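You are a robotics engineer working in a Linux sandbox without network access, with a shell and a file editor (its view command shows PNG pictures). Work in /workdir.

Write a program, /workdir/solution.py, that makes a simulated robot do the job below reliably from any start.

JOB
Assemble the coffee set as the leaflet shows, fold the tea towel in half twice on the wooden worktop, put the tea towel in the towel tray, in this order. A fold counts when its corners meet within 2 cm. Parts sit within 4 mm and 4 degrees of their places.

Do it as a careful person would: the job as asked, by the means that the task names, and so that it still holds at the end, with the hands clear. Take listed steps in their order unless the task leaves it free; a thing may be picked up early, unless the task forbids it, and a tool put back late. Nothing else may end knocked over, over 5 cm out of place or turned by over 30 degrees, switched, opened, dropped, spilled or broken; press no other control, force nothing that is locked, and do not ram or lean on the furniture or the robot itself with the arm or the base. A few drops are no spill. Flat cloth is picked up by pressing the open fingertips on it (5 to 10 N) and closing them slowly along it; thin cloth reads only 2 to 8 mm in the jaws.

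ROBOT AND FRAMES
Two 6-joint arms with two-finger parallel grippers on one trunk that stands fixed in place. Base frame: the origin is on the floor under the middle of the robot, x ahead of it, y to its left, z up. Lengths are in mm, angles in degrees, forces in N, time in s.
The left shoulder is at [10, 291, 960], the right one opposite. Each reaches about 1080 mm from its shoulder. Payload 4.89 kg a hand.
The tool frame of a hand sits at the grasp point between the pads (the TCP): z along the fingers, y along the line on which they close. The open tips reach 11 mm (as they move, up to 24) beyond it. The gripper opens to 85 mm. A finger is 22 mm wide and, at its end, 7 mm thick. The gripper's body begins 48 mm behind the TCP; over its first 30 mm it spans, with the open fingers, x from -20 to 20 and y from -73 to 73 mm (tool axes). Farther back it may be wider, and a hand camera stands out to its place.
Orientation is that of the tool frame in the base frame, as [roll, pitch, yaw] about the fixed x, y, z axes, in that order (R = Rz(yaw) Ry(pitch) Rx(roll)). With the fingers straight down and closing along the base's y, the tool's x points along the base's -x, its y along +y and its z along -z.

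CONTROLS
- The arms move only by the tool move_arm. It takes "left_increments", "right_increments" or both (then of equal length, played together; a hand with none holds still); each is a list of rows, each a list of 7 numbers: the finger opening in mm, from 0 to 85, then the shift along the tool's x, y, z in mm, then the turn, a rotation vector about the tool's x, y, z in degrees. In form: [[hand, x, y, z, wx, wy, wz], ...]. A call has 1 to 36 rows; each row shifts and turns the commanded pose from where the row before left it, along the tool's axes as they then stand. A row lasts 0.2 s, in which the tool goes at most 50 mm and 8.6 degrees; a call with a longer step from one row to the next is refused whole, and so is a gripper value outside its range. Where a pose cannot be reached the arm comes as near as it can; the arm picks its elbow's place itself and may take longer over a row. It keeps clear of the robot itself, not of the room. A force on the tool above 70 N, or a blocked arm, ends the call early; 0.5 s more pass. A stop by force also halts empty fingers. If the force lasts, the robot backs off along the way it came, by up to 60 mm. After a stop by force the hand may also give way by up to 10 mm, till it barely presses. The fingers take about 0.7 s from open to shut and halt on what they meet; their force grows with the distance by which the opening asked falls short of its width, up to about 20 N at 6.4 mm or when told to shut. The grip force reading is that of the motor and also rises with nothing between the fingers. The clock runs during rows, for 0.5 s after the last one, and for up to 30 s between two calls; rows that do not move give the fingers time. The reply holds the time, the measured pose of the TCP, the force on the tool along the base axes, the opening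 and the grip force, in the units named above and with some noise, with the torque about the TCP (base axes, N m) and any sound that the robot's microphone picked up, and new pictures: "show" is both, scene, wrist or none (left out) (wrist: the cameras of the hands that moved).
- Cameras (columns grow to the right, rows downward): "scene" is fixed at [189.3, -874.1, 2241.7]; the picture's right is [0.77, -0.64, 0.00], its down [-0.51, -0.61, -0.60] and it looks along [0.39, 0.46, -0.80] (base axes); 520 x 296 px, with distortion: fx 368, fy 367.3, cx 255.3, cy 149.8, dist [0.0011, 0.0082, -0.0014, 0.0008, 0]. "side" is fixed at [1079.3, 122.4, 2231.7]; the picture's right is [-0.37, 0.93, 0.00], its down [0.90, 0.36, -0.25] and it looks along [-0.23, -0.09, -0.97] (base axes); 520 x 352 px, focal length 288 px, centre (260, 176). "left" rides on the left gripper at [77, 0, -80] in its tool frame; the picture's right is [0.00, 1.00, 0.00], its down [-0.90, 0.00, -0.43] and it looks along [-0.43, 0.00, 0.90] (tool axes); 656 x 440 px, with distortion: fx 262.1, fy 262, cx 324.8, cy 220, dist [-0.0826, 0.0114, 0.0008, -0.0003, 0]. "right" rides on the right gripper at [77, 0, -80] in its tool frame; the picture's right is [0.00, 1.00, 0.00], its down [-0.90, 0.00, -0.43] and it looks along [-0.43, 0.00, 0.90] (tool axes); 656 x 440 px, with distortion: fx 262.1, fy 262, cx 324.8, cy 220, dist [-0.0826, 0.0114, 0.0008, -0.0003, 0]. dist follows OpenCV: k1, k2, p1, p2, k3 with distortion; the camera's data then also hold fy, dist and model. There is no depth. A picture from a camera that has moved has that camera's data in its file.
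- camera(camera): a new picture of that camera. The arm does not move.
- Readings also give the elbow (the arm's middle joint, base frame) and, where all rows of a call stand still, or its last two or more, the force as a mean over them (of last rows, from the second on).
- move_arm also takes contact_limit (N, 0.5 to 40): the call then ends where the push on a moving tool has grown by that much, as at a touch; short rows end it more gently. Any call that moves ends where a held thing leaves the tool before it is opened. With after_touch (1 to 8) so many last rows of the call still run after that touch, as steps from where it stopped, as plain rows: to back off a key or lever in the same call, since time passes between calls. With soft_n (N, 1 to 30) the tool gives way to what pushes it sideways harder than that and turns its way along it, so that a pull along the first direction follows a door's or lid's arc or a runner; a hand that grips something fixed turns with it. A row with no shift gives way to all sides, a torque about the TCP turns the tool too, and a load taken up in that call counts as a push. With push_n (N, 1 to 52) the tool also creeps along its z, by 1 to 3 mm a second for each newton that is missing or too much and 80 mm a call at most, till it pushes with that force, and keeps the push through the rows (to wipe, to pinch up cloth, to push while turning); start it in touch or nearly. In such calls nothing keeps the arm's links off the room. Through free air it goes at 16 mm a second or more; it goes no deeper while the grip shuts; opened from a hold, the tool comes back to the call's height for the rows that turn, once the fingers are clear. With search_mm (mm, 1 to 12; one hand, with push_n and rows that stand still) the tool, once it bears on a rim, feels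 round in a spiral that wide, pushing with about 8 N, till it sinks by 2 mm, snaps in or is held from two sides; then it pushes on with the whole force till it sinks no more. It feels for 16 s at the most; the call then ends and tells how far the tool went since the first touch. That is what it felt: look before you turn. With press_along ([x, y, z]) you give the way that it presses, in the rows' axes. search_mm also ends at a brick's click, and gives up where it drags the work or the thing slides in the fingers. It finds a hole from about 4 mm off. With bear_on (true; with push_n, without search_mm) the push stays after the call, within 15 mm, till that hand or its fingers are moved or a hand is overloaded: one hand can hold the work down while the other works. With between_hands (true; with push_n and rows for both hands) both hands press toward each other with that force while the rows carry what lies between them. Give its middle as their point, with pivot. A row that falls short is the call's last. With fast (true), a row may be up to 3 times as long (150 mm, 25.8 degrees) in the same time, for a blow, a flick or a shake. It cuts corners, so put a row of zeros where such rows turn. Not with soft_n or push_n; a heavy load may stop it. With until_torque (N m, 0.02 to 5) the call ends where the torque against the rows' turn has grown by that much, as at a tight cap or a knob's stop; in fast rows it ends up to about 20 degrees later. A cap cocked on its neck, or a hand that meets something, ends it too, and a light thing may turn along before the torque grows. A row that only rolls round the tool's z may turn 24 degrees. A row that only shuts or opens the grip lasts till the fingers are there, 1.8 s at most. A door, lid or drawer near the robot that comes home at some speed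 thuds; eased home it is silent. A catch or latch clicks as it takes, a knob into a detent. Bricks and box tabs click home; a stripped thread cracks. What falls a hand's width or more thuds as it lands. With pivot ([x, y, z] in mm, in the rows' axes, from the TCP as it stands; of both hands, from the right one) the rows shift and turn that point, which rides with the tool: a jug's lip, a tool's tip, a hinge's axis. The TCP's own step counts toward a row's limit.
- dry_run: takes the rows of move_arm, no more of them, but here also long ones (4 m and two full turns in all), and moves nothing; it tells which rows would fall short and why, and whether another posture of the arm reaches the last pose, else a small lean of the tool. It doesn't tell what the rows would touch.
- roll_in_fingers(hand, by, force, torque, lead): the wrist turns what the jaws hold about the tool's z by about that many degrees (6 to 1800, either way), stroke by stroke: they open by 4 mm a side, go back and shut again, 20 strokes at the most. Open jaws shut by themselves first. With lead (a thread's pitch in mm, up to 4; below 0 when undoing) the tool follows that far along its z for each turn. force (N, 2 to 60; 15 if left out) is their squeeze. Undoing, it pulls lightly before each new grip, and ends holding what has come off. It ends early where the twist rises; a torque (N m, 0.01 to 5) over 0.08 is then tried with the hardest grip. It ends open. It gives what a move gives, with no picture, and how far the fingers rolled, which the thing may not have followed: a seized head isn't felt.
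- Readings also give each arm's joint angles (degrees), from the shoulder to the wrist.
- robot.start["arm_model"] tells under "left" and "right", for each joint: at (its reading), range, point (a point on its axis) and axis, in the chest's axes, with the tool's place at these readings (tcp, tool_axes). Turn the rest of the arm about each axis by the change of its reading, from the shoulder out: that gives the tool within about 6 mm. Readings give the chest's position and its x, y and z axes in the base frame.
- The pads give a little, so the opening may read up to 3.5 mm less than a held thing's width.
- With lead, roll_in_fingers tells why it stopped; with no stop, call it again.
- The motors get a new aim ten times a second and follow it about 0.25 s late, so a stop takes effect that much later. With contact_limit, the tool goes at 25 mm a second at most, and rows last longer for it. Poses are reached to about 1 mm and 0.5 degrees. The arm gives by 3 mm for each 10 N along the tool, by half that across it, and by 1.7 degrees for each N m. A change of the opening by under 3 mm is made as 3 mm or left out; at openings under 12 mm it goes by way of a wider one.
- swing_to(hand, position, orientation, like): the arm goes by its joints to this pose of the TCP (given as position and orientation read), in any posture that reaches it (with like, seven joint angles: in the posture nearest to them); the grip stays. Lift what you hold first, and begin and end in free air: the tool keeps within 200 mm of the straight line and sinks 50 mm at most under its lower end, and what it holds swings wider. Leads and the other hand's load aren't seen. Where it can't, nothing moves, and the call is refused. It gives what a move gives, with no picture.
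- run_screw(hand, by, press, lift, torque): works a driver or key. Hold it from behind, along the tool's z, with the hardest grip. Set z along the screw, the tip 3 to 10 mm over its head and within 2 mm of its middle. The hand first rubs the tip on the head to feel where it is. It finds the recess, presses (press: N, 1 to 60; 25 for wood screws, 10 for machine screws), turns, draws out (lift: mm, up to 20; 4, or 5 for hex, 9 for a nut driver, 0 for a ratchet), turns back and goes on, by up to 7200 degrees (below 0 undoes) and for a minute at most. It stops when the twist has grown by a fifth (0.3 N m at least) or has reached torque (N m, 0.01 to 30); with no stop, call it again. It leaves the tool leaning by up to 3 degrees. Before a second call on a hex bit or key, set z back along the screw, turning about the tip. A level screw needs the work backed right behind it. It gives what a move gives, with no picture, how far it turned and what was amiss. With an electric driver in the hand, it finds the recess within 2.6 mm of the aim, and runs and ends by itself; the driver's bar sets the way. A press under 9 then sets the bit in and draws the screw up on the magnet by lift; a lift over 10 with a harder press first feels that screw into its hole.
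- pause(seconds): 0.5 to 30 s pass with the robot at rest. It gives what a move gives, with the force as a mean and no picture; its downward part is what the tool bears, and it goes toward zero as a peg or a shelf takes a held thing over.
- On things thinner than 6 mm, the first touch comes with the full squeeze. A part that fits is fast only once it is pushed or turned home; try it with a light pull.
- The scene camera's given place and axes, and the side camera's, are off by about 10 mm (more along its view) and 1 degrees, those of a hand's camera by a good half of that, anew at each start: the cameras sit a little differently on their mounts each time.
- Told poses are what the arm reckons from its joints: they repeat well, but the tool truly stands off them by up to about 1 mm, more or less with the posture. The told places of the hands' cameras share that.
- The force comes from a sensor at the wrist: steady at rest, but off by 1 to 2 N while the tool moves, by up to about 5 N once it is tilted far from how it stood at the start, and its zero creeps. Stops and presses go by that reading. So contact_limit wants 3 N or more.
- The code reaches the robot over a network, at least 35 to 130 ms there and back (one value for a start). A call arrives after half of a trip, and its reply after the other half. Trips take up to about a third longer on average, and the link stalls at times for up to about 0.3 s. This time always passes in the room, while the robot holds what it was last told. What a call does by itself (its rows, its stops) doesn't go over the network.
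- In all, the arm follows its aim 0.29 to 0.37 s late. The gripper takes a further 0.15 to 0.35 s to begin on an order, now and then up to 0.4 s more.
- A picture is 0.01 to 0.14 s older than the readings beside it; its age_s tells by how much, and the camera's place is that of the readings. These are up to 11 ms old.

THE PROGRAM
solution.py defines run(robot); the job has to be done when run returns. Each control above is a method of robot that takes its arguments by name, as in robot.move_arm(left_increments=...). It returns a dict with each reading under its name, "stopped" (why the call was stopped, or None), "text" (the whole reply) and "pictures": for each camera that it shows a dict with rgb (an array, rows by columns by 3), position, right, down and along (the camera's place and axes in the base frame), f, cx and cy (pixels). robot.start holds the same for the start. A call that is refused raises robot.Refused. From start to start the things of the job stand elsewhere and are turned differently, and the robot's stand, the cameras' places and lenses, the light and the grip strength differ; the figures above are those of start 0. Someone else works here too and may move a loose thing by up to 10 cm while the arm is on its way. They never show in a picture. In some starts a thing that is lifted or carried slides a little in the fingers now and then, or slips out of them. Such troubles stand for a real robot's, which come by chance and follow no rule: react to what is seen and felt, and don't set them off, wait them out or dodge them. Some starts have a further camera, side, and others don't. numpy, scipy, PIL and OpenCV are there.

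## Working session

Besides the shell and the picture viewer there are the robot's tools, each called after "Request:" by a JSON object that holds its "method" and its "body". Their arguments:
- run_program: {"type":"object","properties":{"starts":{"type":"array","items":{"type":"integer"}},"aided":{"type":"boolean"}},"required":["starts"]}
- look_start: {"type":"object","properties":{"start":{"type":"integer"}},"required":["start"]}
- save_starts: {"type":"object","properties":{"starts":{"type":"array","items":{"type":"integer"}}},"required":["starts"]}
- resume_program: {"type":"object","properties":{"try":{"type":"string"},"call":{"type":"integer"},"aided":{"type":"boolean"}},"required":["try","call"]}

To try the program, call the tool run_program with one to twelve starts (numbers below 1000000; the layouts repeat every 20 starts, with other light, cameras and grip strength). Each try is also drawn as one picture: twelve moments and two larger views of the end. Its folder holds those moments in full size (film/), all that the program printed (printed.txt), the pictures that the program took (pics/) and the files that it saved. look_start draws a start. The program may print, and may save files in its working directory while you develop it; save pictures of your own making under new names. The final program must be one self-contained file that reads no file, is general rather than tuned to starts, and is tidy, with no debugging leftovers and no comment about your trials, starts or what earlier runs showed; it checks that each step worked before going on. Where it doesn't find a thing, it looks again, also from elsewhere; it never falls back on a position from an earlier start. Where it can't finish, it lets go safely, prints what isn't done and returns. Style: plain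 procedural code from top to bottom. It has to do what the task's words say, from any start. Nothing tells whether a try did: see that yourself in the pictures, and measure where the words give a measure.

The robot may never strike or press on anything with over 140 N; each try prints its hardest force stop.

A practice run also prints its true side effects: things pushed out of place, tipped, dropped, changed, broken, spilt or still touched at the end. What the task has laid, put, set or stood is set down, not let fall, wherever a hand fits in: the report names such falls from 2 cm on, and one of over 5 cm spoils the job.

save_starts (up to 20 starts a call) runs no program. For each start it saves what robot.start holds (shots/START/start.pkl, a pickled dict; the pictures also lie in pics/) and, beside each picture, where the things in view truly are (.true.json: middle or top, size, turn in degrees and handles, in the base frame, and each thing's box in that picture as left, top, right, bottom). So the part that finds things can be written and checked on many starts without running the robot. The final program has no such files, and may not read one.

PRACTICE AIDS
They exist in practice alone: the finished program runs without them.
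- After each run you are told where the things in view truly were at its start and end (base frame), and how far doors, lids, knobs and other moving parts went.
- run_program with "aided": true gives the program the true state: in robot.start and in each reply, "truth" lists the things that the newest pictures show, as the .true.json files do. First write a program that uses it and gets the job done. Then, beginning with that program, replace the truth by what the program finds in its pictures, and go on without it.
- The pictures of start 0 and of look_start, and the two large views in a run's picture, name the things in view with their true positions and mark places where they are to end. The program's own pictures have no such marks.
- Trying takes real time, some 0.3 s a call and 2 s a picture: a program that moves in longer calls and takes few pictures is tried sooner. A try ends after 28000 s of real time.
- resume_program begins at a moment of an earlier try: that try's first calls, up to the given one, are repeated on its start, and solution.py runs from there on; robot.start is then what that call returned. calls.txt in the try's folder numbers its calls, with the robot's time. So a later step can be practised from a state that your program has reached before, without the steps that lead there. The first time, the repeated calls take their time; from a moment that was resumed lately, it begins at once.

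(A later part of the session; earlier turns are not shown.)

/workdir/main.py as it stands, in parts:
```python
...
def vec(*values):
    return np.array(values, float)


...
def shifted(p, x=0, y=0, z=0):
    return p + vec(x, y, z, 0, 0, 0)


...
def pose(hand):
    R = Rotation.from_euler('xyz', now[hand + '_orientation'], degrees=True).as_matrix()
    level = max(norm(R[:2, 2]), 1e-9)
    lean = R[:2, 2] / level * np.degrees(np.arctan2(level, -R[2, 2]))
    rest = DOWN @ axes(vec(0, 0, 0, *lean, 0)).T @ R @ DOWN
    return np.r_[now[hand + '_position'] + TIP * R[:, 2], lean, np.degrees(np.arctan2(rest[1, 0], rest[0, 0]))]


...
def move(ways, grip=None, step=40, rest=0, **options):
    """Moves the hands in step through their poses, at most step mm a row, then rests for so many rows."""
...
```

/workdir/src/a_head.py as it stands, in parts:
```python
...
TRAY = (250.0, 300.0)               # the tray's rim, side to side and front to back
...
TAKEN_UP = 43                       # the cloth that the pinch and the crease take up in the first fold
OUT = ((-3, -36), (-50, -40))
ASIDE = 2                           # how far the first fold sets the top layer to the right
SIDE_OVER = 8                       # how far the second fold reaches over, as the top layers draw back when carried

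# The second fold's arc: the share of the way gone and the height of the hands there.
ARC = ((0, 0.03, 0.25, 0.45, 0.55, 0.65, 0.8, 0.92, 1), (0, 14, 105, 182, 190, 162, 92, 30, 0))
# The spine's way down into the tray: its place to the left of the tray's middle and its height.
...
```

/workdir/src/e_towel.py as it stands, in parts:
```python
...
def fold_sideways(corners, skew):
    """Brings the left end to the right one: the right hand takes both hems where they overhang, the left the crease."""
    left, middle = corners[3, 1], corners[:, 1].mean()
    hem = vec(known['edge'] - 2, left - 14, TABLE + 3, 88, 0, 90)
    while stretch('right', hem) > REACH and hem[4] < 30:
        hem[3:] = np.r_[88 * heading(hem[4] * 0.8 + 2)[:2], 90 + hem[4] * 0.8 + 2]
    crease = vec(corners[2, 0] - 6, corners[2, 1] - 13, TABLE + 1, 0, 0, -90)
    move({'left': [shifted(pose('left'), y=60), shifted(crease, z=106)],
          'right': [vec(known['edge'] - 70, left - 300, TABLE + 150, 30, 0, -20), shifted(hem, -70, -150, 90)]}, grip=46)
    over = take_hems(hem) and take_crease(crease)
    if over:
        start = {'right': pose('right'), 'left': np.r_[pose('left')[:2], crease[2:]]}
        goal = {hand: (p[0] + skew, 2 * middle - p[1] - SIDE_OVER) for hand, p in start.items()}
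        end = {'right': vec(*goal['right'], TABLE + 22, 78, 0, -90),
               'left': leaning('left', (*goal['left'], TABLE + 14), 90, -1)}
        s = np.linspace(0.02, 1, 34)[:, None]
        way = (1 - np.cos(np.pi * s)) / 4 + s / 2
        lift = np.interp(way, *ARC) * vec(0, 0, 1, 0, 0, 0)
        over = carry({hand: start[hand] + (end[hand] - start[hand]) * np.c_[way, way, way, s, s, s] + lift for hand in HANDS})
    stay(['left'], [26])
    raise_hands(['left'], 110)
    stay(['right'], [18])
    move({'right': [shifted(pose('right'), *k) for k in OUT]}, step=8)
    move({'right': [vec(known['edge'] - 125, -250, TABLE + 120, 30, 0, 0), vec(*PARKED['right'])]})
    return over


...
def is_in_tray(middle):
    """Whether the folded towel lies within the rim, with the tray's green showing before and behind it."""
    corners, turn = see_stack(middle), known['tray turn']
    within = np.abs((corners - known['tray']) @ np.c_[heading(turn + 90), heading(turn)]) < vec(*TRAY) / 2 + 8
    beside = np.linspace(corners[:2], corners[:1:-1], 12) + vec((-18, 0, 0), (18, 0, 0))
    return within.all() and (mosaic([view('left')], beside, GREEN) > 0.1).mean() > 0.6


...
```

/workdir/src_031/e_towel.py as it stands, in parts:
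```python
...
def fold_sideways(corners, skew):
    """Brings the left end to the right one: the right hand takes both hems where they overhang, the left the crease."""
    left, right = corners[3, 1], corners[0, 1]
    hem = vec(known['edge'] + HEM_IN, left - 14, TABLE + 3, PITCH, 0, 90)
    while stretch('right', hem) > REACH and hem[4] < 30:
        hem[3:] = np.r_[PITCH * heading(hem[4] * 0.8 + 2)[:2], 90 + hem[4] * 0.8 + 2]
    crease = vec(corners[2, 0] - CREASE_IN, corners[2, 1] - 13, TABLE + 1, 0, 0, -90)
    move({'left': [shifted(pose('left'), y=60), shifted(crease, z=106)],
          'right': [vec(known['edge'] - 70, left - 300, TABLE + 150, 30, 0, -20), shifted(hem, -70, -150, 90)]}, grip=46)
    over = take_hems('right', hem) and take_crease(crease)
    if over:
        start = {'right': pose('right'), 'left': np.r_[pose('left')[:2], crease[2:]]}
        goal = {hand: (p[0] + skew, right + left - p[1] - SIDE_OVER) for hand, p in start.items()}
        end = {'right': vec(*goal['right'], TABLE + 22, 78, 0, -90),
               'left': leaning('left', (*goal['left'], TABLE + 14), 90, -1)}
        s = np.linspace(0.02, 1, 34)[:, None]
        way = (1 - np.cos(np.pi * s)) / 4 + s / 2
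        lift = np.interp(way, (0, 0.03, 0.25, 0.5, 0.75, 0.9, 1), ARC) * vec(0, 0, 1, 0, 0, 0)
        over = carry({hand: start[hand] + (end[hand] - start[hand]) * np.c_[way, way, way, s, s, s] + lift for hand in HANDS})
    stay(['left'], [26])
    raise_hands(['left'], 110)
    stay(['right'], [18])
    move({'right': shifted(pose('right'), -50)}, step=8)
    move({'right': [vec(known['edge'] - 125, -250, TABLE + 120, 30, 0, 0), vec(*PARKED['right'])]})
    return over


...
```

```bash
cd /workdir; cat tmp/var.py; cat src/dbg.py src/dbg2.py; cat fl.sh; ls runs | tail -5
```

```text
def assemble(): pass
V = start_no()//20 % 4
if V in (1, 3): ARC = ((0, 0.03, 0.25, 0.45, 0.55, 0.65, 0.8, 0.92, 1), (0, 14, 102, 173, 180, 155, 88, 30, 0))
if V in (2, 3): OUT = ((-50, 0),)
_carry = carry
def carry(paths):
    if len(paths['left']) != 34: return _carry(paths)
    ys = []
    for a, b in ((0, 1), (1, 12), (12, 18), (18, 22), (22, 27), (27, 34)):
        r = play({h: p[a:b] for h, p in paths.items()})
        now.update({k: v for k, v in now['robot'].camera(camera='scene').items() if k == 'truth'}); absorb()
        ys.append(int(TRUE['tea towel']['own_corners'][0][1]))
    log('# drag', V, ys, tow())
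    return r


# ======== debugging wrapper (not part of the final program)
import builtins, os, pickle, re, time, traceback
np.set_printoptions(precision=1, suppress=True, linewidth=220)
TRUE = {}; SHOTS = []; TAG = ['']
def log(*a):
    with open('log.txt', 'a') as f: builtins.print('%6.1f' % now.get('t', 0), *a, file=f)
def start_no():
    m = re.search(r'start(\d+)', os.getcwd()); return int(m.group(1)) if m else -1
def absorb():
    for t in now.get('truth') or []: TRUE[t['name']] = t
def short(x):
    if isinstance(x, dict): return 'D'
    if isinstance(x, (list, tuple)): return '[' + ','.join(short(k) for k in x[:6]) + ']'
    if isinstance(x, np.ndarray): return (str(x) if x.shape != (4, 3) else ' '.join('(%d,%d)' % tuple(k[:2]) for k in x)) if x.size <= 12 else 'A'
    if isinstance(x, (float, np.floating)): return '%.2f' % x
    return str(x)
def traced(name, args=2, after=None):
    f = globals()[name]
    def g(*a, **k):
        TAG.append(name + ' ' + ' '.join(x for x in a if isinstance(x, str))); t = time.process_time()
        try: r = f(*a, **k)
        finally: TAG.pop()
        log('#', name, *[short(x) for x in a[:args]], '->', short(r), 'cpu %.1f' % (time.process_time()-t), after(*a) if after else '')
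        return r
    globals()[name] = g
_play = play
def play(paths, grips=None, **o):
    r = _play(paths, grips, **o); absorb()
    if (not r or 'contact_limit' in o) and not TAG[-1].startswith('touch'): log('  play', TAG[-1], r, now['stopped'], *[(h, str(pose(h)), 'to', str(paths[h][-1]), 'F', now[h+'_force'], 'w', width(h)) for h in paths])
    return r
_view = view
def view(hand):
    v = _view(hand)
    SHOTS.append(dict(tag=TAG[-1], hand=hand, pic=dict(now['pictures'][hand]), pose=pose(hand), truth=dict(TRUE), w=width(hand), t=now['t']))
    return v
def err(name):
    if name not in TRUE or name not in known: return ''
    t = TRUE[name]; return 'err %s z%s tilt %s' % (known[name][:2]-t['centre'][:2], t['foot_top_z'], t['tilt'])
def inhand(name, *a):
    if name not in TRUE: return ''
    p = pose('right'); t = TRUE[name]
    return 'in hand %s held %s tilt %s w %s' % ((vec(*t['centre'])-(0, 0, PARTS[name]['height']/2)-p[:3])@axes(p), a[3], t['tilt'], width('right'))
def off(views, name):
    s = 'seen %s ' % (known[name]-seat_of(name))
    if name in TRUE:
        b = TRUE['serving board']; c = vec(*b['centre'])+heading(b['yaw'])*(45.5 if name == 'milk pot' else -33.5)
        s += 'true %s z%s tilt %s' % ((TRUE[name]['centre']-c)[:2], TRUE[name]['foot_top_z'], TRUE[name]['tilt'])
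    return s
traced('calibrate', 0, lambda *a: (str(known['left']), str(known['right'])))
traced('find_front_edge', 0, lambda *a: TRUE.get('wooden worktop', {}).get('top'))
traced('find_leaflet', 0, lambda *a: TRUE.get('coffee set leaflet', {}).get('centre'))
traced('find_board', 0); traced('find_part', 2, lambda v, n: err(n)); traced('look_again', 1); traced('survey', 0)
traced('plan_grip'); traced('pick', 1, lambda n, l: (err(n), width('right'))); traced('set_down', 1, inhand)
traced('touch_down', 0); traced('board_in_place', 1); traced('is_seated', 2, off); traced('put', 1)
_run = run
def run(robot):
    try: _run(robot)
    except Exception: log('# crash', traceback.format_exc())
    log('# over')
    pickle.dump(dict(shots=SHOTS, known=known), open('shots.pkl', 'wb'))
def print(*a): log('# PRINT', *a)


def tow(*a):
    if 'tea towel' not in TRUE: return ''
    t = TRUE['tea towel']; c = np.array(t['own_corners']); E = TRUE['wooden worktop']['top'][0]-315 if 0 else known['edge']
    d = {f'{a}{b}': np.linalg.norm((c[a]-c[b])[:2]) for a, b in [(0,1),(3,2),(0,3),(1,2),(0,2),(1,3)]}
    f = lambda a, b: '(%+d,%+d,%d)' % (*(c[a]-c[b])[:2], c[a][2]-910)
    if d['01'] > 200 and d['03'] > 300: return 'TRUE ' + ' '.join('(%d,%d,%d)' % tuple(k-(0, 0, 910)) for k in c)
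    if d['03'] > 300: rel = 'c1%s c3(%d,%d,%d) c2-c3%s' % (f(1,0), c[3][0]-E, c[3][1], c[3][2]-910, f(2,3))
    else: rel = ' '.join('c%d%s' % (k, f(k,0)) for k in (1, 2, 3))
    return 'TRUE c0(%d,%d,%d) ' % (c[0][0]-E, c[0][1], c[0][2]-910) + rel + ' top %d MAX %.0f' % (t['top_z']-910, max(d.values()) if d['03'] < 300 else max(d['01'], d['32']))
def peek(tag, hand='left'):
    now.update({k: v for k, v in now['robot'].camera(camera='scene').items() if k == 'truth'}); absorb(); log('# peek', tag, tow())
for _n in ('see_towel', 'see_stack'): traced(_n, 0, tow)
traced('take_hems', 0, lambda *a: width('right'))
_stay = stay
def stay(hands, grips, **o):
    r = _stay(hands, grips, **o)
    if TAG[-1].startswith('take_hems') and width('right') > 4: log('# thick', width('right'))
    return r
traced('pinch', 2, lambda h, *a: [width(k) for k in h])
for _n in ('fold_sideways', 'carry', 'is_in_tray'): traced(_n, 0)
traced('see_tray', 0, lambda: (str(known['tray']), '%.1f' % known['tray turn'], TRUE.get('towel tray', {}).get('centre'), TRUE.get('towel tray', {}).get('yaw')))
#!/bin/sh
# summary of a full run
date; for d in runs/$1_*; do echo == $d; awk '/touch_down/{t=t" "$5} /is_seated/{a=a" |"t; if($0!~/-> True/)a=a" NOTSEATED"; if($NF!=0)a=a" TILT"$NF; t=""} /look_again/{a=a" RELOOK"} /set_down.*None/{a=a" SLIP"} END{print "   seat",a}' $d/log.txt; sed -n '/see_towel/,$p' $d/log.txt | grep -v -E "carry -> True|fold_.* -> True|over$|play take_hems.* True|play   *True|is_in_tray -> True|see_tray" | sed 's/cpu [0-9.]* //; s/-> ([^T]*TRUE//; s/stopped in row \([0-9]*\).*got/row \1/' | tail -n +2 | cut -c1-${2:-170}; grep -E "PRINT|crash" $d/log.txt | head -1; done
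037_start686
037_start700
037_start702
037_start706
037_start726
```

```bash
cd /workdir; python3 - <<'E'
import re
def sub(f,a,b):
    s=open(f).read(); assert a in s,(f,a); open(f,'w').write(s.replace(a,b))
sub('src/a_head.py',"OUT = ((-3, -36), (-50, -40))\n","")
sub('src/a_head.py',"SIDE_OVER = 8                       #","SIDE_OVER = 10                      #")
sub('src/a_head.py',"(0, 14, 105, 182, 190, 162, 92, 30, 0))","(0, 14, 108, 187, 196, 168, 96, 32, 0))")
sub('src/e_towel.py',"move({'right': [shifted(pose('right'), *k) for k in OUT]}, step=8)","move({'right': shifted(pose('right'), -50)}, step=8)")
sub('src/e_towel.py',"< vec(*TRAY) / 2 + 8","< vec(*TRAY) / 2 + 20")
sub('src/e_towel.py',"> 0.1).mean() > 0.6","> 0.1).mean() > 0.4")
E
./mk.sh src/dbg.py src/dbg2.py
```

```text
981 main.py
```

Request:
{"method": "run_program", "body": {"starts": [741,743,744,745,748,749,750,751,752,753,757,759], "aided": true}}

```text
start 741: the program ran to its end; ended at 295 s after 117 calls; force stops 0; side effects: none; picture: runs/038_start741/film.png
truly, at the start (base frame, mm): serving board middle [823.0, -336.0, 916.0], turned -90.0 degrees; tasting glass middle [685.0, -167.0, 945.0], turned 176.0 degrees; filter saucer middle [814.0, -481.0, 919.0], turned 101.0 degrees; filter chamber middle [874.0, -136.0, 936.0], turned -98.0 degrees; filter press middle [677.0, -425.0, 931.0], turned 18.0 degrees; filter lid middle [600.0, -231.0, 923.0], turned 169.0 degrees; milk pot middle [695.0, -351.0, 932.0], turned -22.0 degrees; tea towel middle [806.0, 114.0, 911.0], its own corners [[650.0, -93.0, 911.0], [952.0, -92.0, 911.0], [955.0, 311.0, 911.0], [654.0, 310.0, 911.0]], 100% lying open; wooden worktop top [890.0, 41.0, 910.0], turned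 -90.0 degrees; towel tray top [769.0, 494.0, 914.0], turned -91.0 degrees; towel tray middle [769.0, 494.0, 925.0], turned -91.0 degrees
truly, at the end (base frame, mm): serving board middle [823.0, -336.0, 916.0], turned -90.0 degrees; tasting glass middle [823.0, -302.0, 953.0], turned 176.0 degrees; filter saucer middle [823.0, -302.0, 991.0], turned 62.0 degrees; filter chamber middle [824.0, -302.0, 1015.0], turned -98.0 degrees; filter press middle [824.0, -303.0, 1013.0], turned 18.0 degrees; filter lid middle [824.0, -303.0, 1049.0], turned 169.0 degrees; milk pot middle [821.0, -382.0, 940.0], turned 54.0 degrees; tea towel middle [751.0, 488.0, 919.0], its own corners [[683.0, 394.0, 915.0], [677.0, 402.0, 922.0], [674.0, 384.0, 917.0], [680.0, 392.0, 926.0]], 27% lying open; wooden worktop top [890.0, 41.0, 910.0], turned -90.0 degrees; towel tray top [769.0, 494.0, 914.0], turned -91.0 degrees; towel tray middle [769.0, 494.0, 925.0], turned -91.0 degrees
truly, parts that move: top sink unit drawer slides from 0 (shut) to 475 (open) mm: 0 at the start, 0 to 0 on the way, 0 at the end; second sink unit drawer slides from 0 (shut) to 475 (open) mm: 0 at the start, 0 to 0 on the way, 0 at the end; third sink unit drawer slides from 0 (shut) to 475 (open) mm: 0 at the start, 0 to 0 on the way, 0 at the end

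start 743: the program ran to its end; ended at 313 s after 117 calls; force stops 0; side effects: none; picture: runs/038_start743/film.png
truly, at the start (base frame, mm): serving board middle [835.0, -463.0, 916.0], turned 2.0 degrees; tasting glass middle [868.0, -94.0, 945.0], turned 155.0 degrees; filter saucer middle [651.0, -368.0, 919.0], turned 98.0 degrees; filter chamber middle [810.0, -204.0, 936.0], turned -73.0 degrees; filter press middle [876.0, -298.0, 930.0], turned 118.0 degrees; filter lid middle [718.0, -151.0, 923.0], turned 35.0 degrees; milk pot middle [781.0, -290.0, 932.0], turned 107.0 degrees; tea towel middle [870.0, 151.0, 911.0], its own corners [[712.0, -54.0, 911.0], [1013.0, -57.0, 911.0], [1022.0, 346.0, 911.0], [721.0, 348.0, 911.0]], 100% lying open; wooden worktop top [890.0, 41.0, 910.0], turned -90.0 degrees; towel tray top [860.0, 504.0, 914.0], turned -86.0 degrees
truly, at the end (base frame, mm): serving board middle [835.0, -463.0, 916.0], turned 2.0 degrees; tasting glass middle [802.0, -463.0, 953.0], turned 135.0 degrees; filter saucer middle [801.0, -463.0, 991.0], turned 96.0 degrees; filter chamber middle [802.0, -463.0, 1015.0], turned -68.0 degrees; filter press middle [802.0, -463.0, 1013.0], turned 114.0 degrees; filter lid middle [801.0, -463.0, 1049.0], turned 34.0 degrees; milk pot middle [882.0, -460.0, 940.0], turned -53.0 degrees; tea towel middle [824.0, 503.0, 918.0], its own corners [[755.0, 401.0, 915.0], [759.0, 405.0, 926.0], [753.0, 405.0, 924.0], [757.0, 411.0, 930.0]], 27% lying open; wooden worktop top [890.0, 41.0, 910.0], turned -90.0 degrees; towel tray top [860.0, 504.0, 914.0], turned -86.0 degrees
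truly, parts that move: top sink unit drawer slides from 0 (shut) to 475 (open) mm: 0 at the start, 0 to 0 on the way, 0 at the end; second sink unit drawer slides from 0 (shut) to 475 (open) mm: 0 at the start, 0 to 0 on the way, 0 at the end; third sink unit drawer slides from 0 (shut) to 475 (open) mm: 0 at the start, 0 to 0 on the way, 0 at the end; tap lever turns from 0 (shut) to 40 (open) degrees: 0 at the start, 0 to 0 on the way, 0 at the end; tap spout turns from 0 (shut) to 60 (open) degrees: 0 at the start, 0 to 0 on the way, 0 at the end

start 744: the program ran to its end; ended at 303 s after 123 calls; force stops 0; side effects: none; picture: runs/038_start744/film.png
truly, at the start (base frame, mm): serving board middle [862.0, -352.0, 916.0], turned 1.0 degrees; tasting glass middle [890.0, -250.0, 945.0], turned -90.0 degrees; filter saucer middle [842.0, -479.0, 919.0], turned -65.0 degrees; filter chamber middle [887.0, -138.0, 936.0], turned -100.0 degrees; filter press middle [650.0, -429.0, 930.0], turned -34.0 degrees; filter lid middle [696.0, -191.0, 924.0], turned 53.0 degrees; milk pot middle [673.0, -327.0, 932.0], turned -60.0 degrees; tea towel middle [870.0, 101.0, 911.0], its own corners [[712.0, -104.0, 911.0], [1013.0, -107.0, 911.0], [1022.0, 296.0, 911.0], [721.0, 298.0, 911.0]], 100% lying open; wooden worktop top [890.0, -9.0, 910.0], turned -90.0 degrees; towel tray top [819.0, 444.0, 914.0], turned -91.0 degrees
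truly, at the end (base frame, mm): serving board middle [862.0, -352.0, 916.0], turned 1.0 degrees; tasting glass middle [830.0, -353.0, 953.0], turned -90.0 degrees; filter saucer middle [829.0, -353.0, 991.0], turned -66.0 degrees; filter chamber middle [828.0, -353.0, 1015.0], turned -101.0 degrees; filter press middle [830.0, -353.0, 1013.0], turned -36.0 degrees; filter lid middle [828.0, -353.0, 1049.0], turned 53.0 degrees; milk pot middle [909.0, -351.0, 940.0], turned 140.0 degrees; tea towel middle [799.0, 441.0, 918.0], its own corners [[739.0, 347.0, 915.0], [733.0, 350.0, 919.0], [724.0, 332.0, 915.0], [721.0, 345.0, 925.0]], 28% lying open; wooden worktop top [890.0, -9.0, 910.0], turned -90.0 degrees; towel tray top [819.0, 444.0, 914.0], turned -91.0 degrees; towel tray middle [819.0, 444.0, 925.0], turned -91.0 degrees
truly, parts that move: top sink unit drawer slides from 0 (shut) to 475 (open) mm: 0 at the start, 0 to 0 on the way, 0 at the end; second sink unit drawer slides from 0 (shut) to 475 (open) mm: 0 at the start, 0 to 0 on the way, 0 at the end; third sink unit drawer slides from 0 (shut) to 475 (open) mm: 0 at the start, 0 to 0 on the way, 0 at the end; tap lever turns from 0 (shut) to 40 (open) degrees: 0 at the start, 0 to 0 on the way, 0 at the end; tap spout turns from 0 (shut) to 60 (open) degrees: 0 at the start, 0 to 0 on the way, 0 at the end

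start 745: the program ran to its end; ended at 296 s after 121 calls; force stops 0; side effects: none; picture: runs/038_start745/film.png
truly, at the start (base frame, mm): serving board middle [729.0, -168.0, 916.0], turned 91.0 degrees; tasting glass middle [831.0, -256.0, 945.0], turned -168.0 degrees; filter saucer middle [742.0, -406.0, 919.0], turned 61.0 degrees; filter chamber middle [880.0, -356.0, 936.0], turned 9.0 degrees; filter press middle [879.0, -472.0, 930.0], turned 14.0 degrees; filter lid middle [631.0, -369.0, 923.0], turned -136.0 degrees; milk pot middle [641.0, -143.0, 932.0], turned 74.0 degrees; tea towel middle [870.0, 151.0, 911.0], its own corners [[712.0, -54.0, 911.0], [1013.0, -57.0, 911.0], [1022.0, 346.0, 911.0], [721.0, 348.0, 911.0]], 100% lying open; wooden worktop top [890.0, 41.0, 910.0], turned -90.0 degrees; towel tray top [758.0, 507.0, 914.0], turned -96.0 degrees
truly, at the end (base frame, mm): serving board middle [728.0, -168.0, 916.0], turned 91.0 degrees; tasting glass middle [728.0, -201.0, 953.0], turned -168.0 degrees; filter saucer middle [729.0, -201.0, 991.0], turned 61.0 degrees; filter chamber middle [729.0, -200.0, 1015.0], turned 9.0 degrees; filter press middle [730.0, -199.0, 1013.0], turned 14.0 degrees; filter lid middle [728.0, -201.0, 1049.0], turned -136.0 degrees; milk pot middle [727.0, -121.0, 940.0], turned 4.0 degrees; tea towel middle [741.0, 512.0, 919.0], its own corners [[666.0, 421.0, 915.0], [663.0, 431.0, 919.0], [652.0, 420.0, 915.0], [657.0, 425.0, 923.0]], 27% lying open; wooden worktop top [890.0, 41.0, 910.0], turned -90.0 degrees; towel tray top [758.0, 507.0, 914.0], turned -96.0 degrees; towel tray middle [758.0, 507.0, 925.0], turned -96.0 degrees
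truly, parts that move: top sink unit drawer slides from 0 (shut) to 475 (open) mm: 0 at the start, 0 to 0 on the way, 0 at the end; second sink unit drawer slides from 0 (shut) to 475 (open) mm: 0 at the start, 0 to 0 on the way, 0 at the end

start 748: the program ran to its end; ended at 308 s after 119 calls; force stops 0; side effects: none; picture: runs/038_start748/film.png
truly, at the start (base frame, mm): serving board middle [720.0, -336.0, 916.0], turned -104.0 degrees; tasting glass middle [823.0, -106.0, 945.0], turned -80.0 degrees; filter saucer middle [891.0, -313.0, 919.0], turned 146.0 degrees; filter chamber middle [715.0, -121.0, 936.0], turned -63.0 degrees; filter press middle [844.0, -462.0, 930.0], turned 3.0 degrees; filter lid middle [711.0, -478.0, 924.0], turned -116.0 degrees; milk pot middle [610.0, -330.0, 932.0], turned 122.0 degrees; tea towel middle [866.0, 135.0, 911.0], its own corners [[708.0, -71.0, 911.0], [1009.0, -71.0, 915.0], [1017.0, 331.0, 911.0], [716.0, 332.0, 911.0]], 100% lying open; wooden worktop top [890.0, 41.0, 910.0], turned -90.0 degrees; towel tray top [751.0, 505.0, 914.0], turned -90.0 degrees
truly, at the end (base frame, mm): serving board middle [720.0, -336.0, 916.0], turned -104.0 degrees; tasting glass middle [728.0, -303.0, 953.0], turned -80.0 degrees; filter saucer middle [728.0, -302.0, 991.0], turned 147.0 degrees; filter chamber middle [728.0, -303.0, 1015.0], turned -63.0 degrees; filter press middle [728.0, -303.0, 1013.0], turned 3.0 degrees; filter lid middle [728.0, -303.0, 1049.0], turned -117.0 degrees; milk pot middle [708.0, -381.0, 940.0], turned -178.0 degrees; tea towel middle [717.0, 500.0, 919.0], its own corners [[650.0, 399.0, 915.0], [651.0, 404.0, 926.0], [642.0, 407.0, 928.0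], [649.0, 407.0, 931.0]], 26% lying open; wooden worktop top [890.0, 41.0, 910.0], turned -90.0 degrees; towel tray top [751.0, 505.0, 914.0], turned -90.0 degrees; towel tray middle [751.0, 505.0, 925.0], turned -90.0 degrees
truly, parts that move: top sink unit drawer slides from 0 (shut) to 475 (open) mm: 0 at the start, 0 to 0 on the way, 0 at the end; second sink unit drawer slides from 0 (shut) to 475 (open) mm: 0 at the start, 0 to 0 on the way, 0 at the end; third sink unit drawer slides from 0 (shut) to 475 (open) mm: 0 at the start, 0 to 0 on the way, 0 at the end

start 749: the program ran to its end; ended at 292 s after 113 calls; force stops 0; side effects: none; picture: runs/038_start749/film.png
truly, at the start (base frame, mm): serving board middle [855.0, -398.0, 916.0], turned 175.0 degrees; tasting glass middle [760.0, -509.0, 945.0], turned -176.0 degrees; filter saucer middle [895.0, -539.0, 919.0], turned -87.0 degrees; filter chamber middle [901.0, -257.0, 936.0], turned 9.0 degrees; filter press middle [717.0, -391.0, 930.0], turned 162.0 degrees; filter lid middle [714.0, -83.0, 923.0], turned -3.0 degrees; milk pot middle [715.0, -301.0, 932.0], turned 67.0 degrees; tea towel middle [920.0, 101.0, 911.0], its own corners [[762.0, -104.0, 911.0], [1063.0, -107.0, 911.0], [1072.0, 296.0, 911.0], [771.0, 298.0, 911.0]], 100% lying open; wooden worktop top [940.0, -9.0, 910.0], turned -90.0 degrees; towel tray top [811.0, 447.0, 914.0], turned -91.0 degrees
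truly, at the end (base frame, mm): serving board middle [855.0, -398.0, 916.0], turned 175.0 degrees; tasting glass middle [888.0, -400.0, 953.0], turned -175.0 degrees; filter saucer middle [888.0, -399.0, 991.0], turned -87.0 degrees; filter chamber middle [888.0, -399.0, 1015.0], turned 9.0 degrees; filter press middle [888.0, -401.0, 1013.0], turned 162.0 degrees; filter lid middle [888.0, -400.0, 1049.0], turned -3.0 degrees; milk pot middle [809.0, -393.0, 940.0], turned 67.0 degrees; tea towel middle [775.0, 449.0, 918.0], its own corners [[704.0, 352.0, 915.0], [697.0, 359.0, 921.0], [687.0, 359.0, 918.0], [691.0, 365.0, 927.0]], 28% lying open; wooden worktop top [940.0, -9.0, 910.0], turned -90.0 degrees; towel tray top [811.0, 447.0, 914.0], turned -91.0 degrees; towel tray middle [811.0, 447.0, 925.0], turned -91.0 degrees
truly, parts that move: top sink unit drawer slides from 0 (shut) to 475 (open) mm: 0 at the start, 0 to 0 on the way, 0 at the end; second sink unit drawer slides from 0 (shut) to 475 (open) mm: 0 at the start, 0 to 0 on the way, 0 at the end; third sink unit drawer slides from 0 (shut) to 475 (open) mm: 0 at the start, 0 to 0 on the way, 0 at the end

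start 750: the program ran to its end; ended at 272 s after 106 calls; force stops 0; side effects: none; picture: runs/038_start750/film.png
truly, at the start (base frame, mm): serving board middle [695.0, -313.0, 916.0], turned -161.0 degrees; tasting glass middle [918.0, -99.0, 945.0], turned 82.0 degrees; filter saucer middle [846.0, -463.0, 919.0], turned 39.0 degrees; filter chamber middle [758.0, -105.0, 936.0], turned 95.0 degrees; filter press middle [634.0, -61.0, 930.0], turned -71.0 degrees; filter lid middle [658.0, -443.0, 923.0], turned 42.0 degrees; milk pot middle [921.0, -305.0, 932.0], turned 145.0 degrees; tea towel middle [870.0, 151.0, 911.0], its own corners [[712.0, -54.0, 911.0], [1013.0, -57.0, 911.0], [1022.0, 346.0, 911.0], [721.0, 348.0, 911.0]], 100% lying open; wooden worktop top [890.0, 41.0, 910.0], turned -90.0 degrees; towel tray top [801.0, 493.0, 914.0], turned -91.0 degrees
truly, at the end (base frame, mm): serving board middle [695.0, -313.0, 916.0], turned -161.0 degrees; tasting glass middle [727.0, -303.0, 953.0], turned 82.0 degrees; filter saucer middle [727.0, -302.0, 991.0], turned 38.0 degrees; filter chamber middle [726.0, -302.0, 1016.0], turned 94.0 degrees; filter press middle [727.0, -302.0, 1013.0], turned -71.0 degrees; filter lid middle [726.0, -302.0, 1049.0], turned 41.0 degrees; milk pot middle [651.0, -327.0, 940.0], turned 145.0 degrees; tea towel middle [699.0, -20.0, 914.0], its own corners [[632.0, -117.0, 911.0], [635.0, -113.0, 922.0], [629.0, -125.0, 919.0], [631.0, -119.0, 927.0]], 28% lying open; wooden worktop top [890.0, 41.0, 910.0], turned -90.0 degrees; towel tray top [801.0, 493.0, 914.0], turned -91.0 degrees; towel tray middle [801.0, 493.0, 925.0], turned -91.0 degrees
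truly, parts that move: top sink unit drawer slides from 0 (shut) to 475 (open) mm: 0 at the start, 0 to 0 on the way, 0 at the end; second sink unit drawer slides from 0 (shut) to 475 (open) mm: 0 at the start, 0 to 0 on the way, 0 at the end; third sink unit drawer slides from 0 (shut) to 475 (open) mm: 0 at the start, 0 to 0 on the way, 0 at the end

start 751: the program ran to its end; ended at 302 s after 124 calls; force stops 0; side effects: none; picture: runs/038_start751/film.png
truly, at the start (base frame, mm): serving board middle [774.0, -339.0, 916.0], turned 169.0 degrees; tasting glass middle [921.0, -200.0, 945.0], turned 66.0 degrees; filter saucer middle [703.0, -496.0, 919.0], turned -11.0 degrees; filter chamber middle [835.0, -170.0, 936.0], turned -16.0 degrees; filter press middle [745.0, -215.0, 931.0], turned 178.0 degrees; filter lid middle [911.0, -497.0, 923.0], turned -114.0 degrees; milk pot middle [920.0, -386.0, 932.0], turned 10.0 degrees; tea towel middle [920.0, 101.0, 911.0], its own corners [[762.0, -104.0, 911.0], [1063.0, -107.0, 911.0], [1072.0, 296.0, 911.0], [771.0, 298.0, 911.0]], 100% lying open; wooden worktop top [940.0, -9.0, 910.0], turned -90.0 degrees; towel tray top [885.0, 462.0, 914.0], turned -90.0 degrees
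truly, at the end (base frame, mm): serving board middle [774.0, -339.0, 916.0], turned 169.0 degrees; tasting glass middle [807.0, -346.0, 953.0], turned 66.0 degrees; filter saucer middle [807.0, -346.0, 991.0], turned -9.0 degrees; filter chamber middle [807.0, -346.0, 1015.0], turned -16.0 degrees; filter press middle [806.0, -346.0, 1013.0], turned 178.0 degrees; filter lid middle [807.0, -346.0, 1049.0], turned -114.0 degrees; milk pot middle [730.0, -331.0, 940.0], turned -30.0 degrees; tea towel middle [854.0, 462.0, 918.0], its own corners [[796.0, 358.0, 915.0], [794.0, 366.0, 921.0], [784.0, 354.0, 919.0], [782.0, 366.0, 927.0]], 28% lying open; wooden worktop top [940.0, -9.0, 910.0], turned -90.0 degrees; towel tray top [885.0, 462.0, 914.0], turned -90.0 degrees
truly, parts that move: top sink unit drawer slides from 0 (shut) to 475 (open) mm: 0 at the start, 0 to 0 on the way, 0 at the end; second sink unit drawer slides from 0 (shut) to 475 (open) mm: 0 at the start, 0 to 0 on the way, 0 at the end; tap lever turns from 0 (shut) to 40 (open) degrees: 0 at the start, 0 to 0 on the way, 0 at the end; tap spout turns from 0 (shut) to 60 (open) degrees: 0 at the start, 0 to 0 on the way, 0 at the end

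start 752: the program ran to its end; ended at 280 s after 111 calls; force stops 0; side effects: none; picture: runs/038_start752/film.png
truly, at the start (base frame, mm): serving board middle [812.0, -280.0, 916.0], turned 22.0 degrees; tasting glass middle [778.0, -41.0, 945.0], turned 89.0 degrees; filter saucer middle [865.0, -449.0, 919.0], turned -113.0 degrees; filter chamber middle [740.0, -156.0, 936.0], turned -129.0 degrees; filter press middle [654.0, -181.0, 930.0], turned 64.0 degrees; filter lid middle [668.0, -410.0, 923.0], turned -143.0 degrees; milk pot middle [867.0, -163.0, 932.0], turned -107.0 degrees; tea towel middle [870.0, 201.0, 911.0], its own corners [[712.0, -4.0, 911.0], [1013.0, -7.0, 911.0], [1022.0, 396.0, 911.0], [721.0, 398.0, 911.0]], 100% lying open; wooden worktop top [890.0, 91.0, 910.0], turned -90.0 degrees; towel tray top [817.0, 559.0, 914.0], turned -90.0 degrees
truly, at the end (base frame, mm): serving board middle [812.0, -280.0, 916.0], turned 22.0 degrees; tasting glass middle [781.0, -291.0, 953.0], turned 89.0 degrees; filter saucer middle [781.0, -290.0, 991.0], turned -113.0 degrees; filter chamber middle [780.0, -291.0, 1015.0], turned -128.0 degrees; filter press middle [781.0, -291.0, 1013.0], turned 68.0 degrees; filter lid middle [781.0, -292.0, 1049.0], turned -143.0 degrees; milk pot middle [855.0, -261.0, 940.0], turned 122.0 degrees; tea towel middle [706.0, -21.0, 914.0], its own corners [[643.0, -121.0, 911.0], [641.0, -118.0, 920.0], [631.0, -121.0, 919.0], [638.0, -118.0, 924.0]], 27% lying open; wooden worktop top [890.0, 91.0, 910.0], turned -90.0 degrees; towel tray top [817.0, 559.0, 914.0], turned -90.0 degrees
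truly, parts that move: top sink unit drawer slides from 0 (shut) to 475 (open) mm: 0 at the start, 0 to 0 on the way, 0 at the end; second sink unit drawer slides from 0 (shut) to 475 (open) mm: 0 at the start, 0 to 0 on the way, 0 at the end; third sink unit drawer slides from 0 (shut) to 475 (open) mm: 0 at the start, 0 to 0 on the way, 0 at the end

start 753: the program ran to its end; ended at 297 s after 119 calls; force stops 0; side effects: none; picture: runs/038_start753/film.png
truly, at the start (base frame, mm): serving board middle [799.0, -251.0, 916.0], turned -87.0 degrees; tasting glass middle [903.0, -361.0, 945.0], turned 119.0 degrees; filter saucer middle [790.0, -469.0, 919.0], turned 114.0 degrees; filter chamber middle [778.0, -105.0, 936.0], turned 106.0 degrees; filter press middle [686.0, -384.0, 931.0], turned -167.0 degrees; filter lid middle [679.0, -490.0, 924.0], turned -160.0 degrees; milk pot middle [647.0, -221.0, 932.0], turned 127.0 degrees; tea towel middle [870.0, 151.0, 911.0], its own corners [[712.0, -54.0, 911.0], [1013.0, -57.0, 911.0], [1022.0, 346.0, 911.0], [721.0, 348.0, 911.0]], 100% lying open; wooden worktop top [890.0, 41.0, 910.0], turned -90.0 degrees; towel tray top [814.0, 500.0, 914.0], turned -87.0 degrees
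truly, at the end (base frame, mm): serving board middle [799.0, -252.0, 916.0], turned -87.0 degrees; tasting glass middle [796.0, -219.0, 953.0], turned 120.0 degrees; filter saucer middle [797.0, -219.0, 991.0], turned 114.0 degrees; filter chamber middle [796.0, -218.0, 1015.0], turned 137.0 degrees; filter press middle [796.0, -219.0, 1013.0], turned -166.0 degrees; filter lid middle [797.0, -218.0, 1049.0], turned -160.0 degrees; milk pot middle [800.0, -297.0, 940.0], turned -152.0 degrees; tea towel middle [796.0, 497.0, 918.0], its own corners [[730.0, 392.0, 915.0], [739.0, 396.0, 927.0], [733.0, 392.0, 928.0], [737.0, 403.0, 932.0]], 26% lying open; wooden worktop top [890.0, 41.0, 910.0], turned -90.0 degrees; towel tray top [814.0, 500.0, 914.0], turned -87.0 degrees; towel tray middle [814.0, 500.0, 925.0], turned -87.0 degrees
truly, parts that move: top sink unit drawer slides from 0 (shut) to 475 (open) mm: 0 at the start, 0 to 0 on the way, 0 at the end; second sink unit drawer slides from 0 (shut) to 475 (open) mm: 0 at the start, 0 to 0 on the way, 0 at the end; third sink unit drawer slides from 0 (shut) to 475 (open) mm: 0 at the start, 0 to 0 on the way, 0 at the end; tap lever turns from 0 (shut) to 40 (open) degrees: 0 at the start, 0 to 0 on the way, 0 at the end; tap spout turns from 0 (shut) to 60 (open) degrees: 0 at the start, 0 to 0 on the way, 0 at the end

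start 757: the program ran to its end; ended at 288 s after 117 calls; force stops 0; side effects: none; picture: runs/038_start757/film.png
truly, at the start (base frame, mm): serving board middle [713.0, -225.0, 916.0], turned 112.0 degrees; tasting glass middle [886.0, -93.0, 945.0], turned -61.0 degrees; filter saucer middle [901.0, -411.0, 919.0], turned 68.0 degrees; filter chamber middle [842.0, -212.0, 936.0], turned -152.0 degrees; filter press middle [685.0, -405.0, 931.0], turned 130.0 degrees; filter lid middle [778.0, -366.0, 923.0], turned -103.0 degrees; milk pot middle [779.0, -64.0, 932.0], turned -175.0 degrees; tea towel middle [874.0, 191.0, 911.0], its own corners [[723.0, -19.0, 911.0], [1024.0, -11.0, 911.0], [1019.0, 391.0, 911.0], [717.0, 384.0, 911.0]], 100% lying open; wooden worktop top [890.0, 91.0, 910.0], turned -90.0 degrees; towel tray top [765.0, 560.0, 914.0], turned -92.0 degrees
truly, at the end (base frame, mm): serving board middle [713.0, -225.0, 916.0], turned 112.0 degrees; tasting glass middle [727.0, -255.0, 953.0], turned -61.0 degrees; filter saucer middle [727.0, -256.0, 991.0], turned 68.0 degrees; filter chamber middle [727.0, -255.0, 1015.0], turned -152.0 degrees; filter press middle [727.0, -255.0, 1013.0], turned 131.0 degrees; filter lid middle [726.0, -256.0, 1049.0], turned -103.0 degrees; milk pot middle [695.0, -181.0, 940.0], turned 135.0 degrees; tea towel middle [738.0, 559.0, 918.0], its own corners [[658.0, 463.0, 915.0], [660.0, 468.0, 925.0], [654.0, 469.0, 924.0], [660.0, 476.0, 929.0]], 27% lying open; wooden worktop top [890.0, 91.0, 910.0], turned -90.0 degrees; towel tray top [765.0, 560.0, 914.0], turned -92.0 degrees; towel tray middle [765.0, 560.0, 925.0], turned -92.0 degrees
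truly, parts that move: top sink unit drawer slides from 0 (shut) to 475 (open) mm: 0 at the start, 0 to 0 on the way, 0 at the end; second sink unit drawer slides from 0 (shut) to 475 (open) mm: 0 at the start, 0 to 0 on the way, 0 at the end; third sink unit drawer slides from 0 (shut) to 475 (open) mm: 0 at the start, 0 to 0 on the way, 0 at the end

start 759: the program ran to its end; ended at 304 s after 118 calls; force stops 0; side effects: none; picture: runs/038_start759/film.png
truly, at the start (base frame, mm): serving board middle [785.0, -225.0, 916.0], turned -90.0 degrees; tasting glass middle [671.0, -168.0, 945.0], turned 29.0 degrees; filter saucer middle [747.0, -374.0, 919.0], turned 93.0 degrees; filter chamber middle [635.0, -273.0, 936.0], turned 112.0 degrees; filter press middle [911.0, -156.0, 930.0], turned 97.0 degrees; filter lid middle [894.0, -321.0, 923.0], turned -162.0 degrees; milk pot middle [837.0, -81.0, 932.0], turned -76.0 degrees; tea towel middle [910.0, 237.0, 911.0], its own corners [[749.0, 34.0, 911.0], [1050.0, 28.0, 911.0], [1064.0, 430.0, 911.0], [763.0, 437.0, 911.0]], 100% lying open; wooden worktop top [890.0, 141.0, 910.0], turned -90.0 degrees; towel tray top [797.0, 598.0, 914.0], turned -93.0 degrees
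truly, at the end (base frame, mm): serving board middle [785.0, -225.0, 916.0], turned -90.0 degrees; tasting glass middle [785.0, -191.0, 953.0], turned 29.0 degrees; filter saucer middle [786.0, -190.0, 991.0], turned 74.0 degrees; filter chamber middle [786.0, -191.0, 1015.0], turned 113.0 degrees; filter press middle [787.0, -191.0, 1013.0], turned 128.0 degrees; filter lid middle [787.0, -191.0, 1049.0], turned -161.0 degrees; milk pot middle [785.0, -272.0, 940.0], turned -16.0 degrees; tea towel middle [785.0, 600.0, 919.0], its own corners [[725.0, 496.0, 916.0], [723.0, 506.0, 922.0], [716.0, 493.0, 918.0], [715.0, 503.0, 928.0]], 26% lying open; wooden worktop top [890.0, 141.0, 910.0], turned -90.0 degrees; towel tray top [797.0, 598.0, 914.0], turned -93.0 degrees
truly, parts that move: top sink unit drawer slides from 0 (shut) to 475 (open) mm: 0 at the start, 0 to 0 on the way, 0 at the end; second sink unit drawer slides from 0 (shut) to 475 (open) mm: 0 at the start, 0 to 0 on the way, 0 at the end; third sink unit drawer slides from 0 (shut) to 475 (open) mm: 0 at the start, 0 to 0 on the way, 0 at the end
```

```bash
cd /workdir; ./fl.sh 038 200 | grep -E "==|PRINT|crash|see_stack|thick|seat"; for s in 750 752; do tail -12 runs/038_start$s/log.txt | cut -c1-260; done
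```

```text
== runs/038_start741
   seat  | -0.30 | 0.30 | -0.20 | -0.60 | 0.11 | 4.61 5.41 0.00
 245.6 # see_stack  c0(-10,-109,-6) c1(-5,+4,5) c2(-11,-1,0) c3(-4,-6,5) top 25 MAX 11
 265.8 # see_stack  c0(63,-109,1) c1(-1,+4,11) c2(-7,-4,7) c3(+0,-7,12) top 26 MAX 11
 292.4 # see_stack  c0(108,394,5) c1(-6,+8,12) c2(-9,-10,7) c3(-3,-2,16) top 26 MAX 18
== runs/038_start743
   seat  | 0.11 | -0.10 | 1.20 | 0.00 | -0.40 | 4.70 4.80 -0.10
 261.7 # see_stack  c0(-6,-117,-4) c1(-6,+5,4) c2(-9,-3,-2) c3(-9,-4,9) top 20 MAX 10
 282.4 # see_stack  c0(70,-117,1) c1(-4,+5,9) c2(-8,-2,3) c3(-7,-3,13) top 20 MAX 9
 309.6 # see_stack  c0(181,401,5) c1(+4,+4,16) c2(-2,+4,14) c3(+2,+10,20) top 26 MAX 10
== runs/038_start744
   seat  | 0.10 | 0.40 | -0.58 | -0.40 | -0.50 | 6.60 7.70 5.80 6.80 6.50 4.50
 255.7 # see_stack  c0(-5,-106,-4) c1(-6,+4,4) c2(-16,-14,-12) c3(-21,-10,4) top 18 MAX 23
 274.7 # see_stack  c0(72,-106,1) c1(-3,+4,8) c2(-18,-18,1) c3(-19,-9,8) top 17 MAX 27
 299.8 # see_stack  c0(164,347,5) c1(-6,+3,9) c2(-15,-15,5) c3(-18,-2,15) top 24 MAX 21
== runs/038_start745
   seat  | -0.20 | -0.10 | -0.40 | -0.50 | -0.00 | 5.50 6.00 0.20
 245.9 # see_stack  c0(-8,-55,-8) c1(-6,+2,1) c2(-13,-8,-5) c3(-10,-7,5) top 20 MAX 15
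 268.1 # see_stack  c0(58,-56,1) c1(-2,+2,8) c2(-11,-8,4) c3(-6,-6,11) top 19 MAX 14
 293.7 # see_stack  c0(93,421,5) c1(-3,+10,9) c2(-14,-1,5) c3(-9,+4,13) top 29 MAX 16
== runs/038_start748
   seat  | -0.50 | -0.10 | 0.00 | -0.09 | -0.10 | 5.10 5.60 -0.30
 255.6 # see_stack  c0(-11,-106,-7) c1(-6,+3,3) c2(-14,+3,0) c3(-6,-5,7) top 22 MAX 14
 279.1 # see_stack  c0(61,-106,1) c1(-2,+3,11) c2(-11,+2,11) c3(-2,-5,15) top 22 MAX 11
 305.9 # see_stack  c0(75,399,5) c1(+1,+5,16) c2(-8,+8,18) c3(-1,+8,21) top 25 MAX 11
== runs/038_start749
   seat  | -0.10 | 0.30 | -0.41 | -0.19 | 0.19 | 0.01
 245.0 # see_stack  c0(-7,-116,-7) c1(-8,+3,1) c2(-17,-5,-4) c3(-16,-1,5) top 19 MAX 18
 264.1 # see_stack  c0(61,-116,1) c1(-4,+2,10) c2(-14,-6,8) c3(-11,-1,16) top 19 MAX 15
 289.5 # see_stack  c0(79,352,5) c1(-7,+7,11) c2(-17,+7,8) c3(-13,+13,17) top 22 MAX 18
== runs/038_start750
   seat  | 0.20 | -0.00 | -0.10 | 0.20 | -0.10 | 0.50
 245.3 # see_stack  c0(-8,-117,-14) c1(-7,+4,-3) c2(-10,-8,-7) c3(-11,-3,1) top 21 MAX 13
 267.1 # PRINT Not done: put the tea towel in the tray (the tea towel was not found folded twice).
 267.1 # PRINT Not done: put the tea towel in the tray (the tea towel was not found folded twice).
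== runs/038_start751
   seat  | -0.18 | 0.30 | 3.80 4.00 4.00 4.10 4.10 3.80 3.80 | 0.00 | -0.40 | -0.10
 254.8 # see_stack  c0(-8,-112,-13) c1(-7,+2,-2) c2(-14,-9,-9) c3(-13,-3,2) top 24 MAX 17
 273.3 # see_stack  c0(62,-113,1) c1(+1,+3,10) c2(-8,-9,8) c3(-4,-2,15) top 23 MAX 15
 299.0 # see_stack  c0(172,358,5) c1(-2,+8,11) c2(-12,-4,9) c3(-14,+8,17) top 27 MAX 16
== runs/038_start752
   seat  | 0.01 | 0.00 | -0.10 | -0.30 | 0.30 | 4.60 5.10 -0.10
 250.7 # see_stack  c0(-8,-121,-4) c1(-5,+3,5) c2(-14,+0,2) c3(-9,+2,9) top 20 MAX 14
 274.7 # PRINT Not done: put the tea towel in the tray (the tea towel was not found folded twice).
 274.7 # PRINT Not done: put the tea towel in the tray (the tea towel was not found folded twice).
== runs/038_start753
   seat  | -0.60 | -0.20 | -0.30 | -0.20 | 0.10 | 4.30 4.30 2.91 0.00
 248.5 # see_stack  c0(-9,-94,-5) c1(+0,+4,8) c2(-10,-2,6) c3(-6,+0,13) top 20 MAX 12
 268.4 # see_stack  c0(64,-95,1) c1(+3,+5,11) c2(-8,-2,11) c3(-4,+1,17) top 20 MAX 13
 294.9 # see_stack  c0(156,392,5) c1(+9,+4,17) c2(+3,+0,18) c3(+7,+11,22) top 27 MAX 13
== runs/038_start757
   seat  | 0.10 | 0.10 | -0.40 | -0.20 | -0.20 | 4.31 5.70 0.10
 238.5 # see_stack  c0(-11,-104,-10) c1(-2,+3,4) c2(-12,-4,-1) c3(-7,-4,8) top 19 MAX 13
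 258.8 # see_stack  c0(62,-104,1) c1(+1,+2,9) c2(-7,-6,5) c3(-3,-4,13) top 18 MAX 11
 285.5 # see_stack  c0(83,463,5) c1(+2,+5,15) c2(-4,+6,14) c3(+2,+13,19) top 26 MAX 13
== runs/038_start759
   seat  | -0.10 | 0.50 | -0.40 | -0.05 | -0.10 | 4.30 4.51 0.20
 219.2 # thick 5.6
 253.0 # see_stack  c0(-11,-63,-6) c1(-2,+4,7) c2(-9,-1,2) c3(-6,-4,10) top 23 MAX 9
 274.0 # see_stack  c0(61,-64,1) c1(+2,+4,11) c2(-4,-6,8) c3(-3,-3,15) top 23 MAX 12
 301.5 # see_stack  c0(149,496,6) c1(-2,+10,12) c2(-9,-3,8) c3(-10,+7,18) top 31 MAX 15
 186.6 # pinch [left,right] 36 -> True cpu 0.0 [2.1, 2.1]
 191.9 # carry -> True cpu 0.0 
 200.7 # see_towel -> (560,-103) (701,-103) (696,300) (553,290) cpu 0.3 TRUE c0(-12,-111,-7) c1(+2,+3,7) c3(-13,291,-6) c2-c3(-6,+0,4) top 16 MAX 6
 212.1   play take_hems  True None ('right', '[571.  276.3 912.8  88.    0.   89.7]', 'to', '[571.  276.5 913.   88.    0.   90. ]', 'F', [-1.5, 1.3, -1.4], 'w', 50.1)
 214.0 # take_hems -> True cpu 0.0 2.4
 220.4 # pinch [left] 30 -> True cpu 0.0 [7.5]
 227.9 # carry -> True cpu 0.0 
 241.6 # fold_sideways -> True cpu 0.2 
 245.3 # see_stack -> (550,-123) (683,-125) (699,80) (541,74) cpu 0.1 TRUE c0(-8,-117,-14) c1(-7,+4,-3) c2(-10,-8,-7) c3(-11,-3,1) top 21 MAX 13
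 259.7 # see_tray -> None cpu 0.1 ('[809.2 493.8 910. ]', '-0.9', [801.0, 493.0, 925.0], -91.0)
 267.1 # PRINT Not done: put the tea towel in the tray (the tea towel was not found folded twice).
 271.9 # over
 193.2 # pinch [left,right] 36 -> True cpu 0.0 [1.9, 1.9]
 198.4 # carry -> True cpu 0.0 
 207.1 # see_towel -> (563,-103) (704,-103) (702,300) (555,291) cpu 0.3 TRUE c0(-13,-111,-5) c1(+3,+2,8) c3(-12,290,-2) c2-c3(-6,-1,8) top 16 MAX 6
 218.3   play take_hems  True None ('right', '[573.8 277.4 913.3  87.9   0.8  90.5]', 'to', '[573.  277.1 913.   88.    0.   90. ]', 'F', [-1.5, 0.7, -0.8], 'w', 50.6)
 220.2 # take_hems -> True cpu 0.0 2.6
 226.6 # pinch [left] 30 -> True cpu 0.0 [4.5]
 234.4 # carry -> True cpu 0.1 
 246.9 # fold_sideways -> True cpu 0.2 
 250.7 # see_stack -> (548,-120) (695,-128) (703,79) (543,73) cpu 0.1 TRUE c0(-8,-121,-4) c1(-5,+3,5) c2(-14,+0,2) c3(-9,+2,9) top 20 MAX 14
 267.4 # see_tray -> None cpu 0.1 ('[816. 558. 910.]', '0.0', [817.0, 559.0, 925.0], -90.0)
 274.7 # PRINT Not done: put the tea towel in the tray (the tea towel was not found folded twice).
 279.6 # over
```

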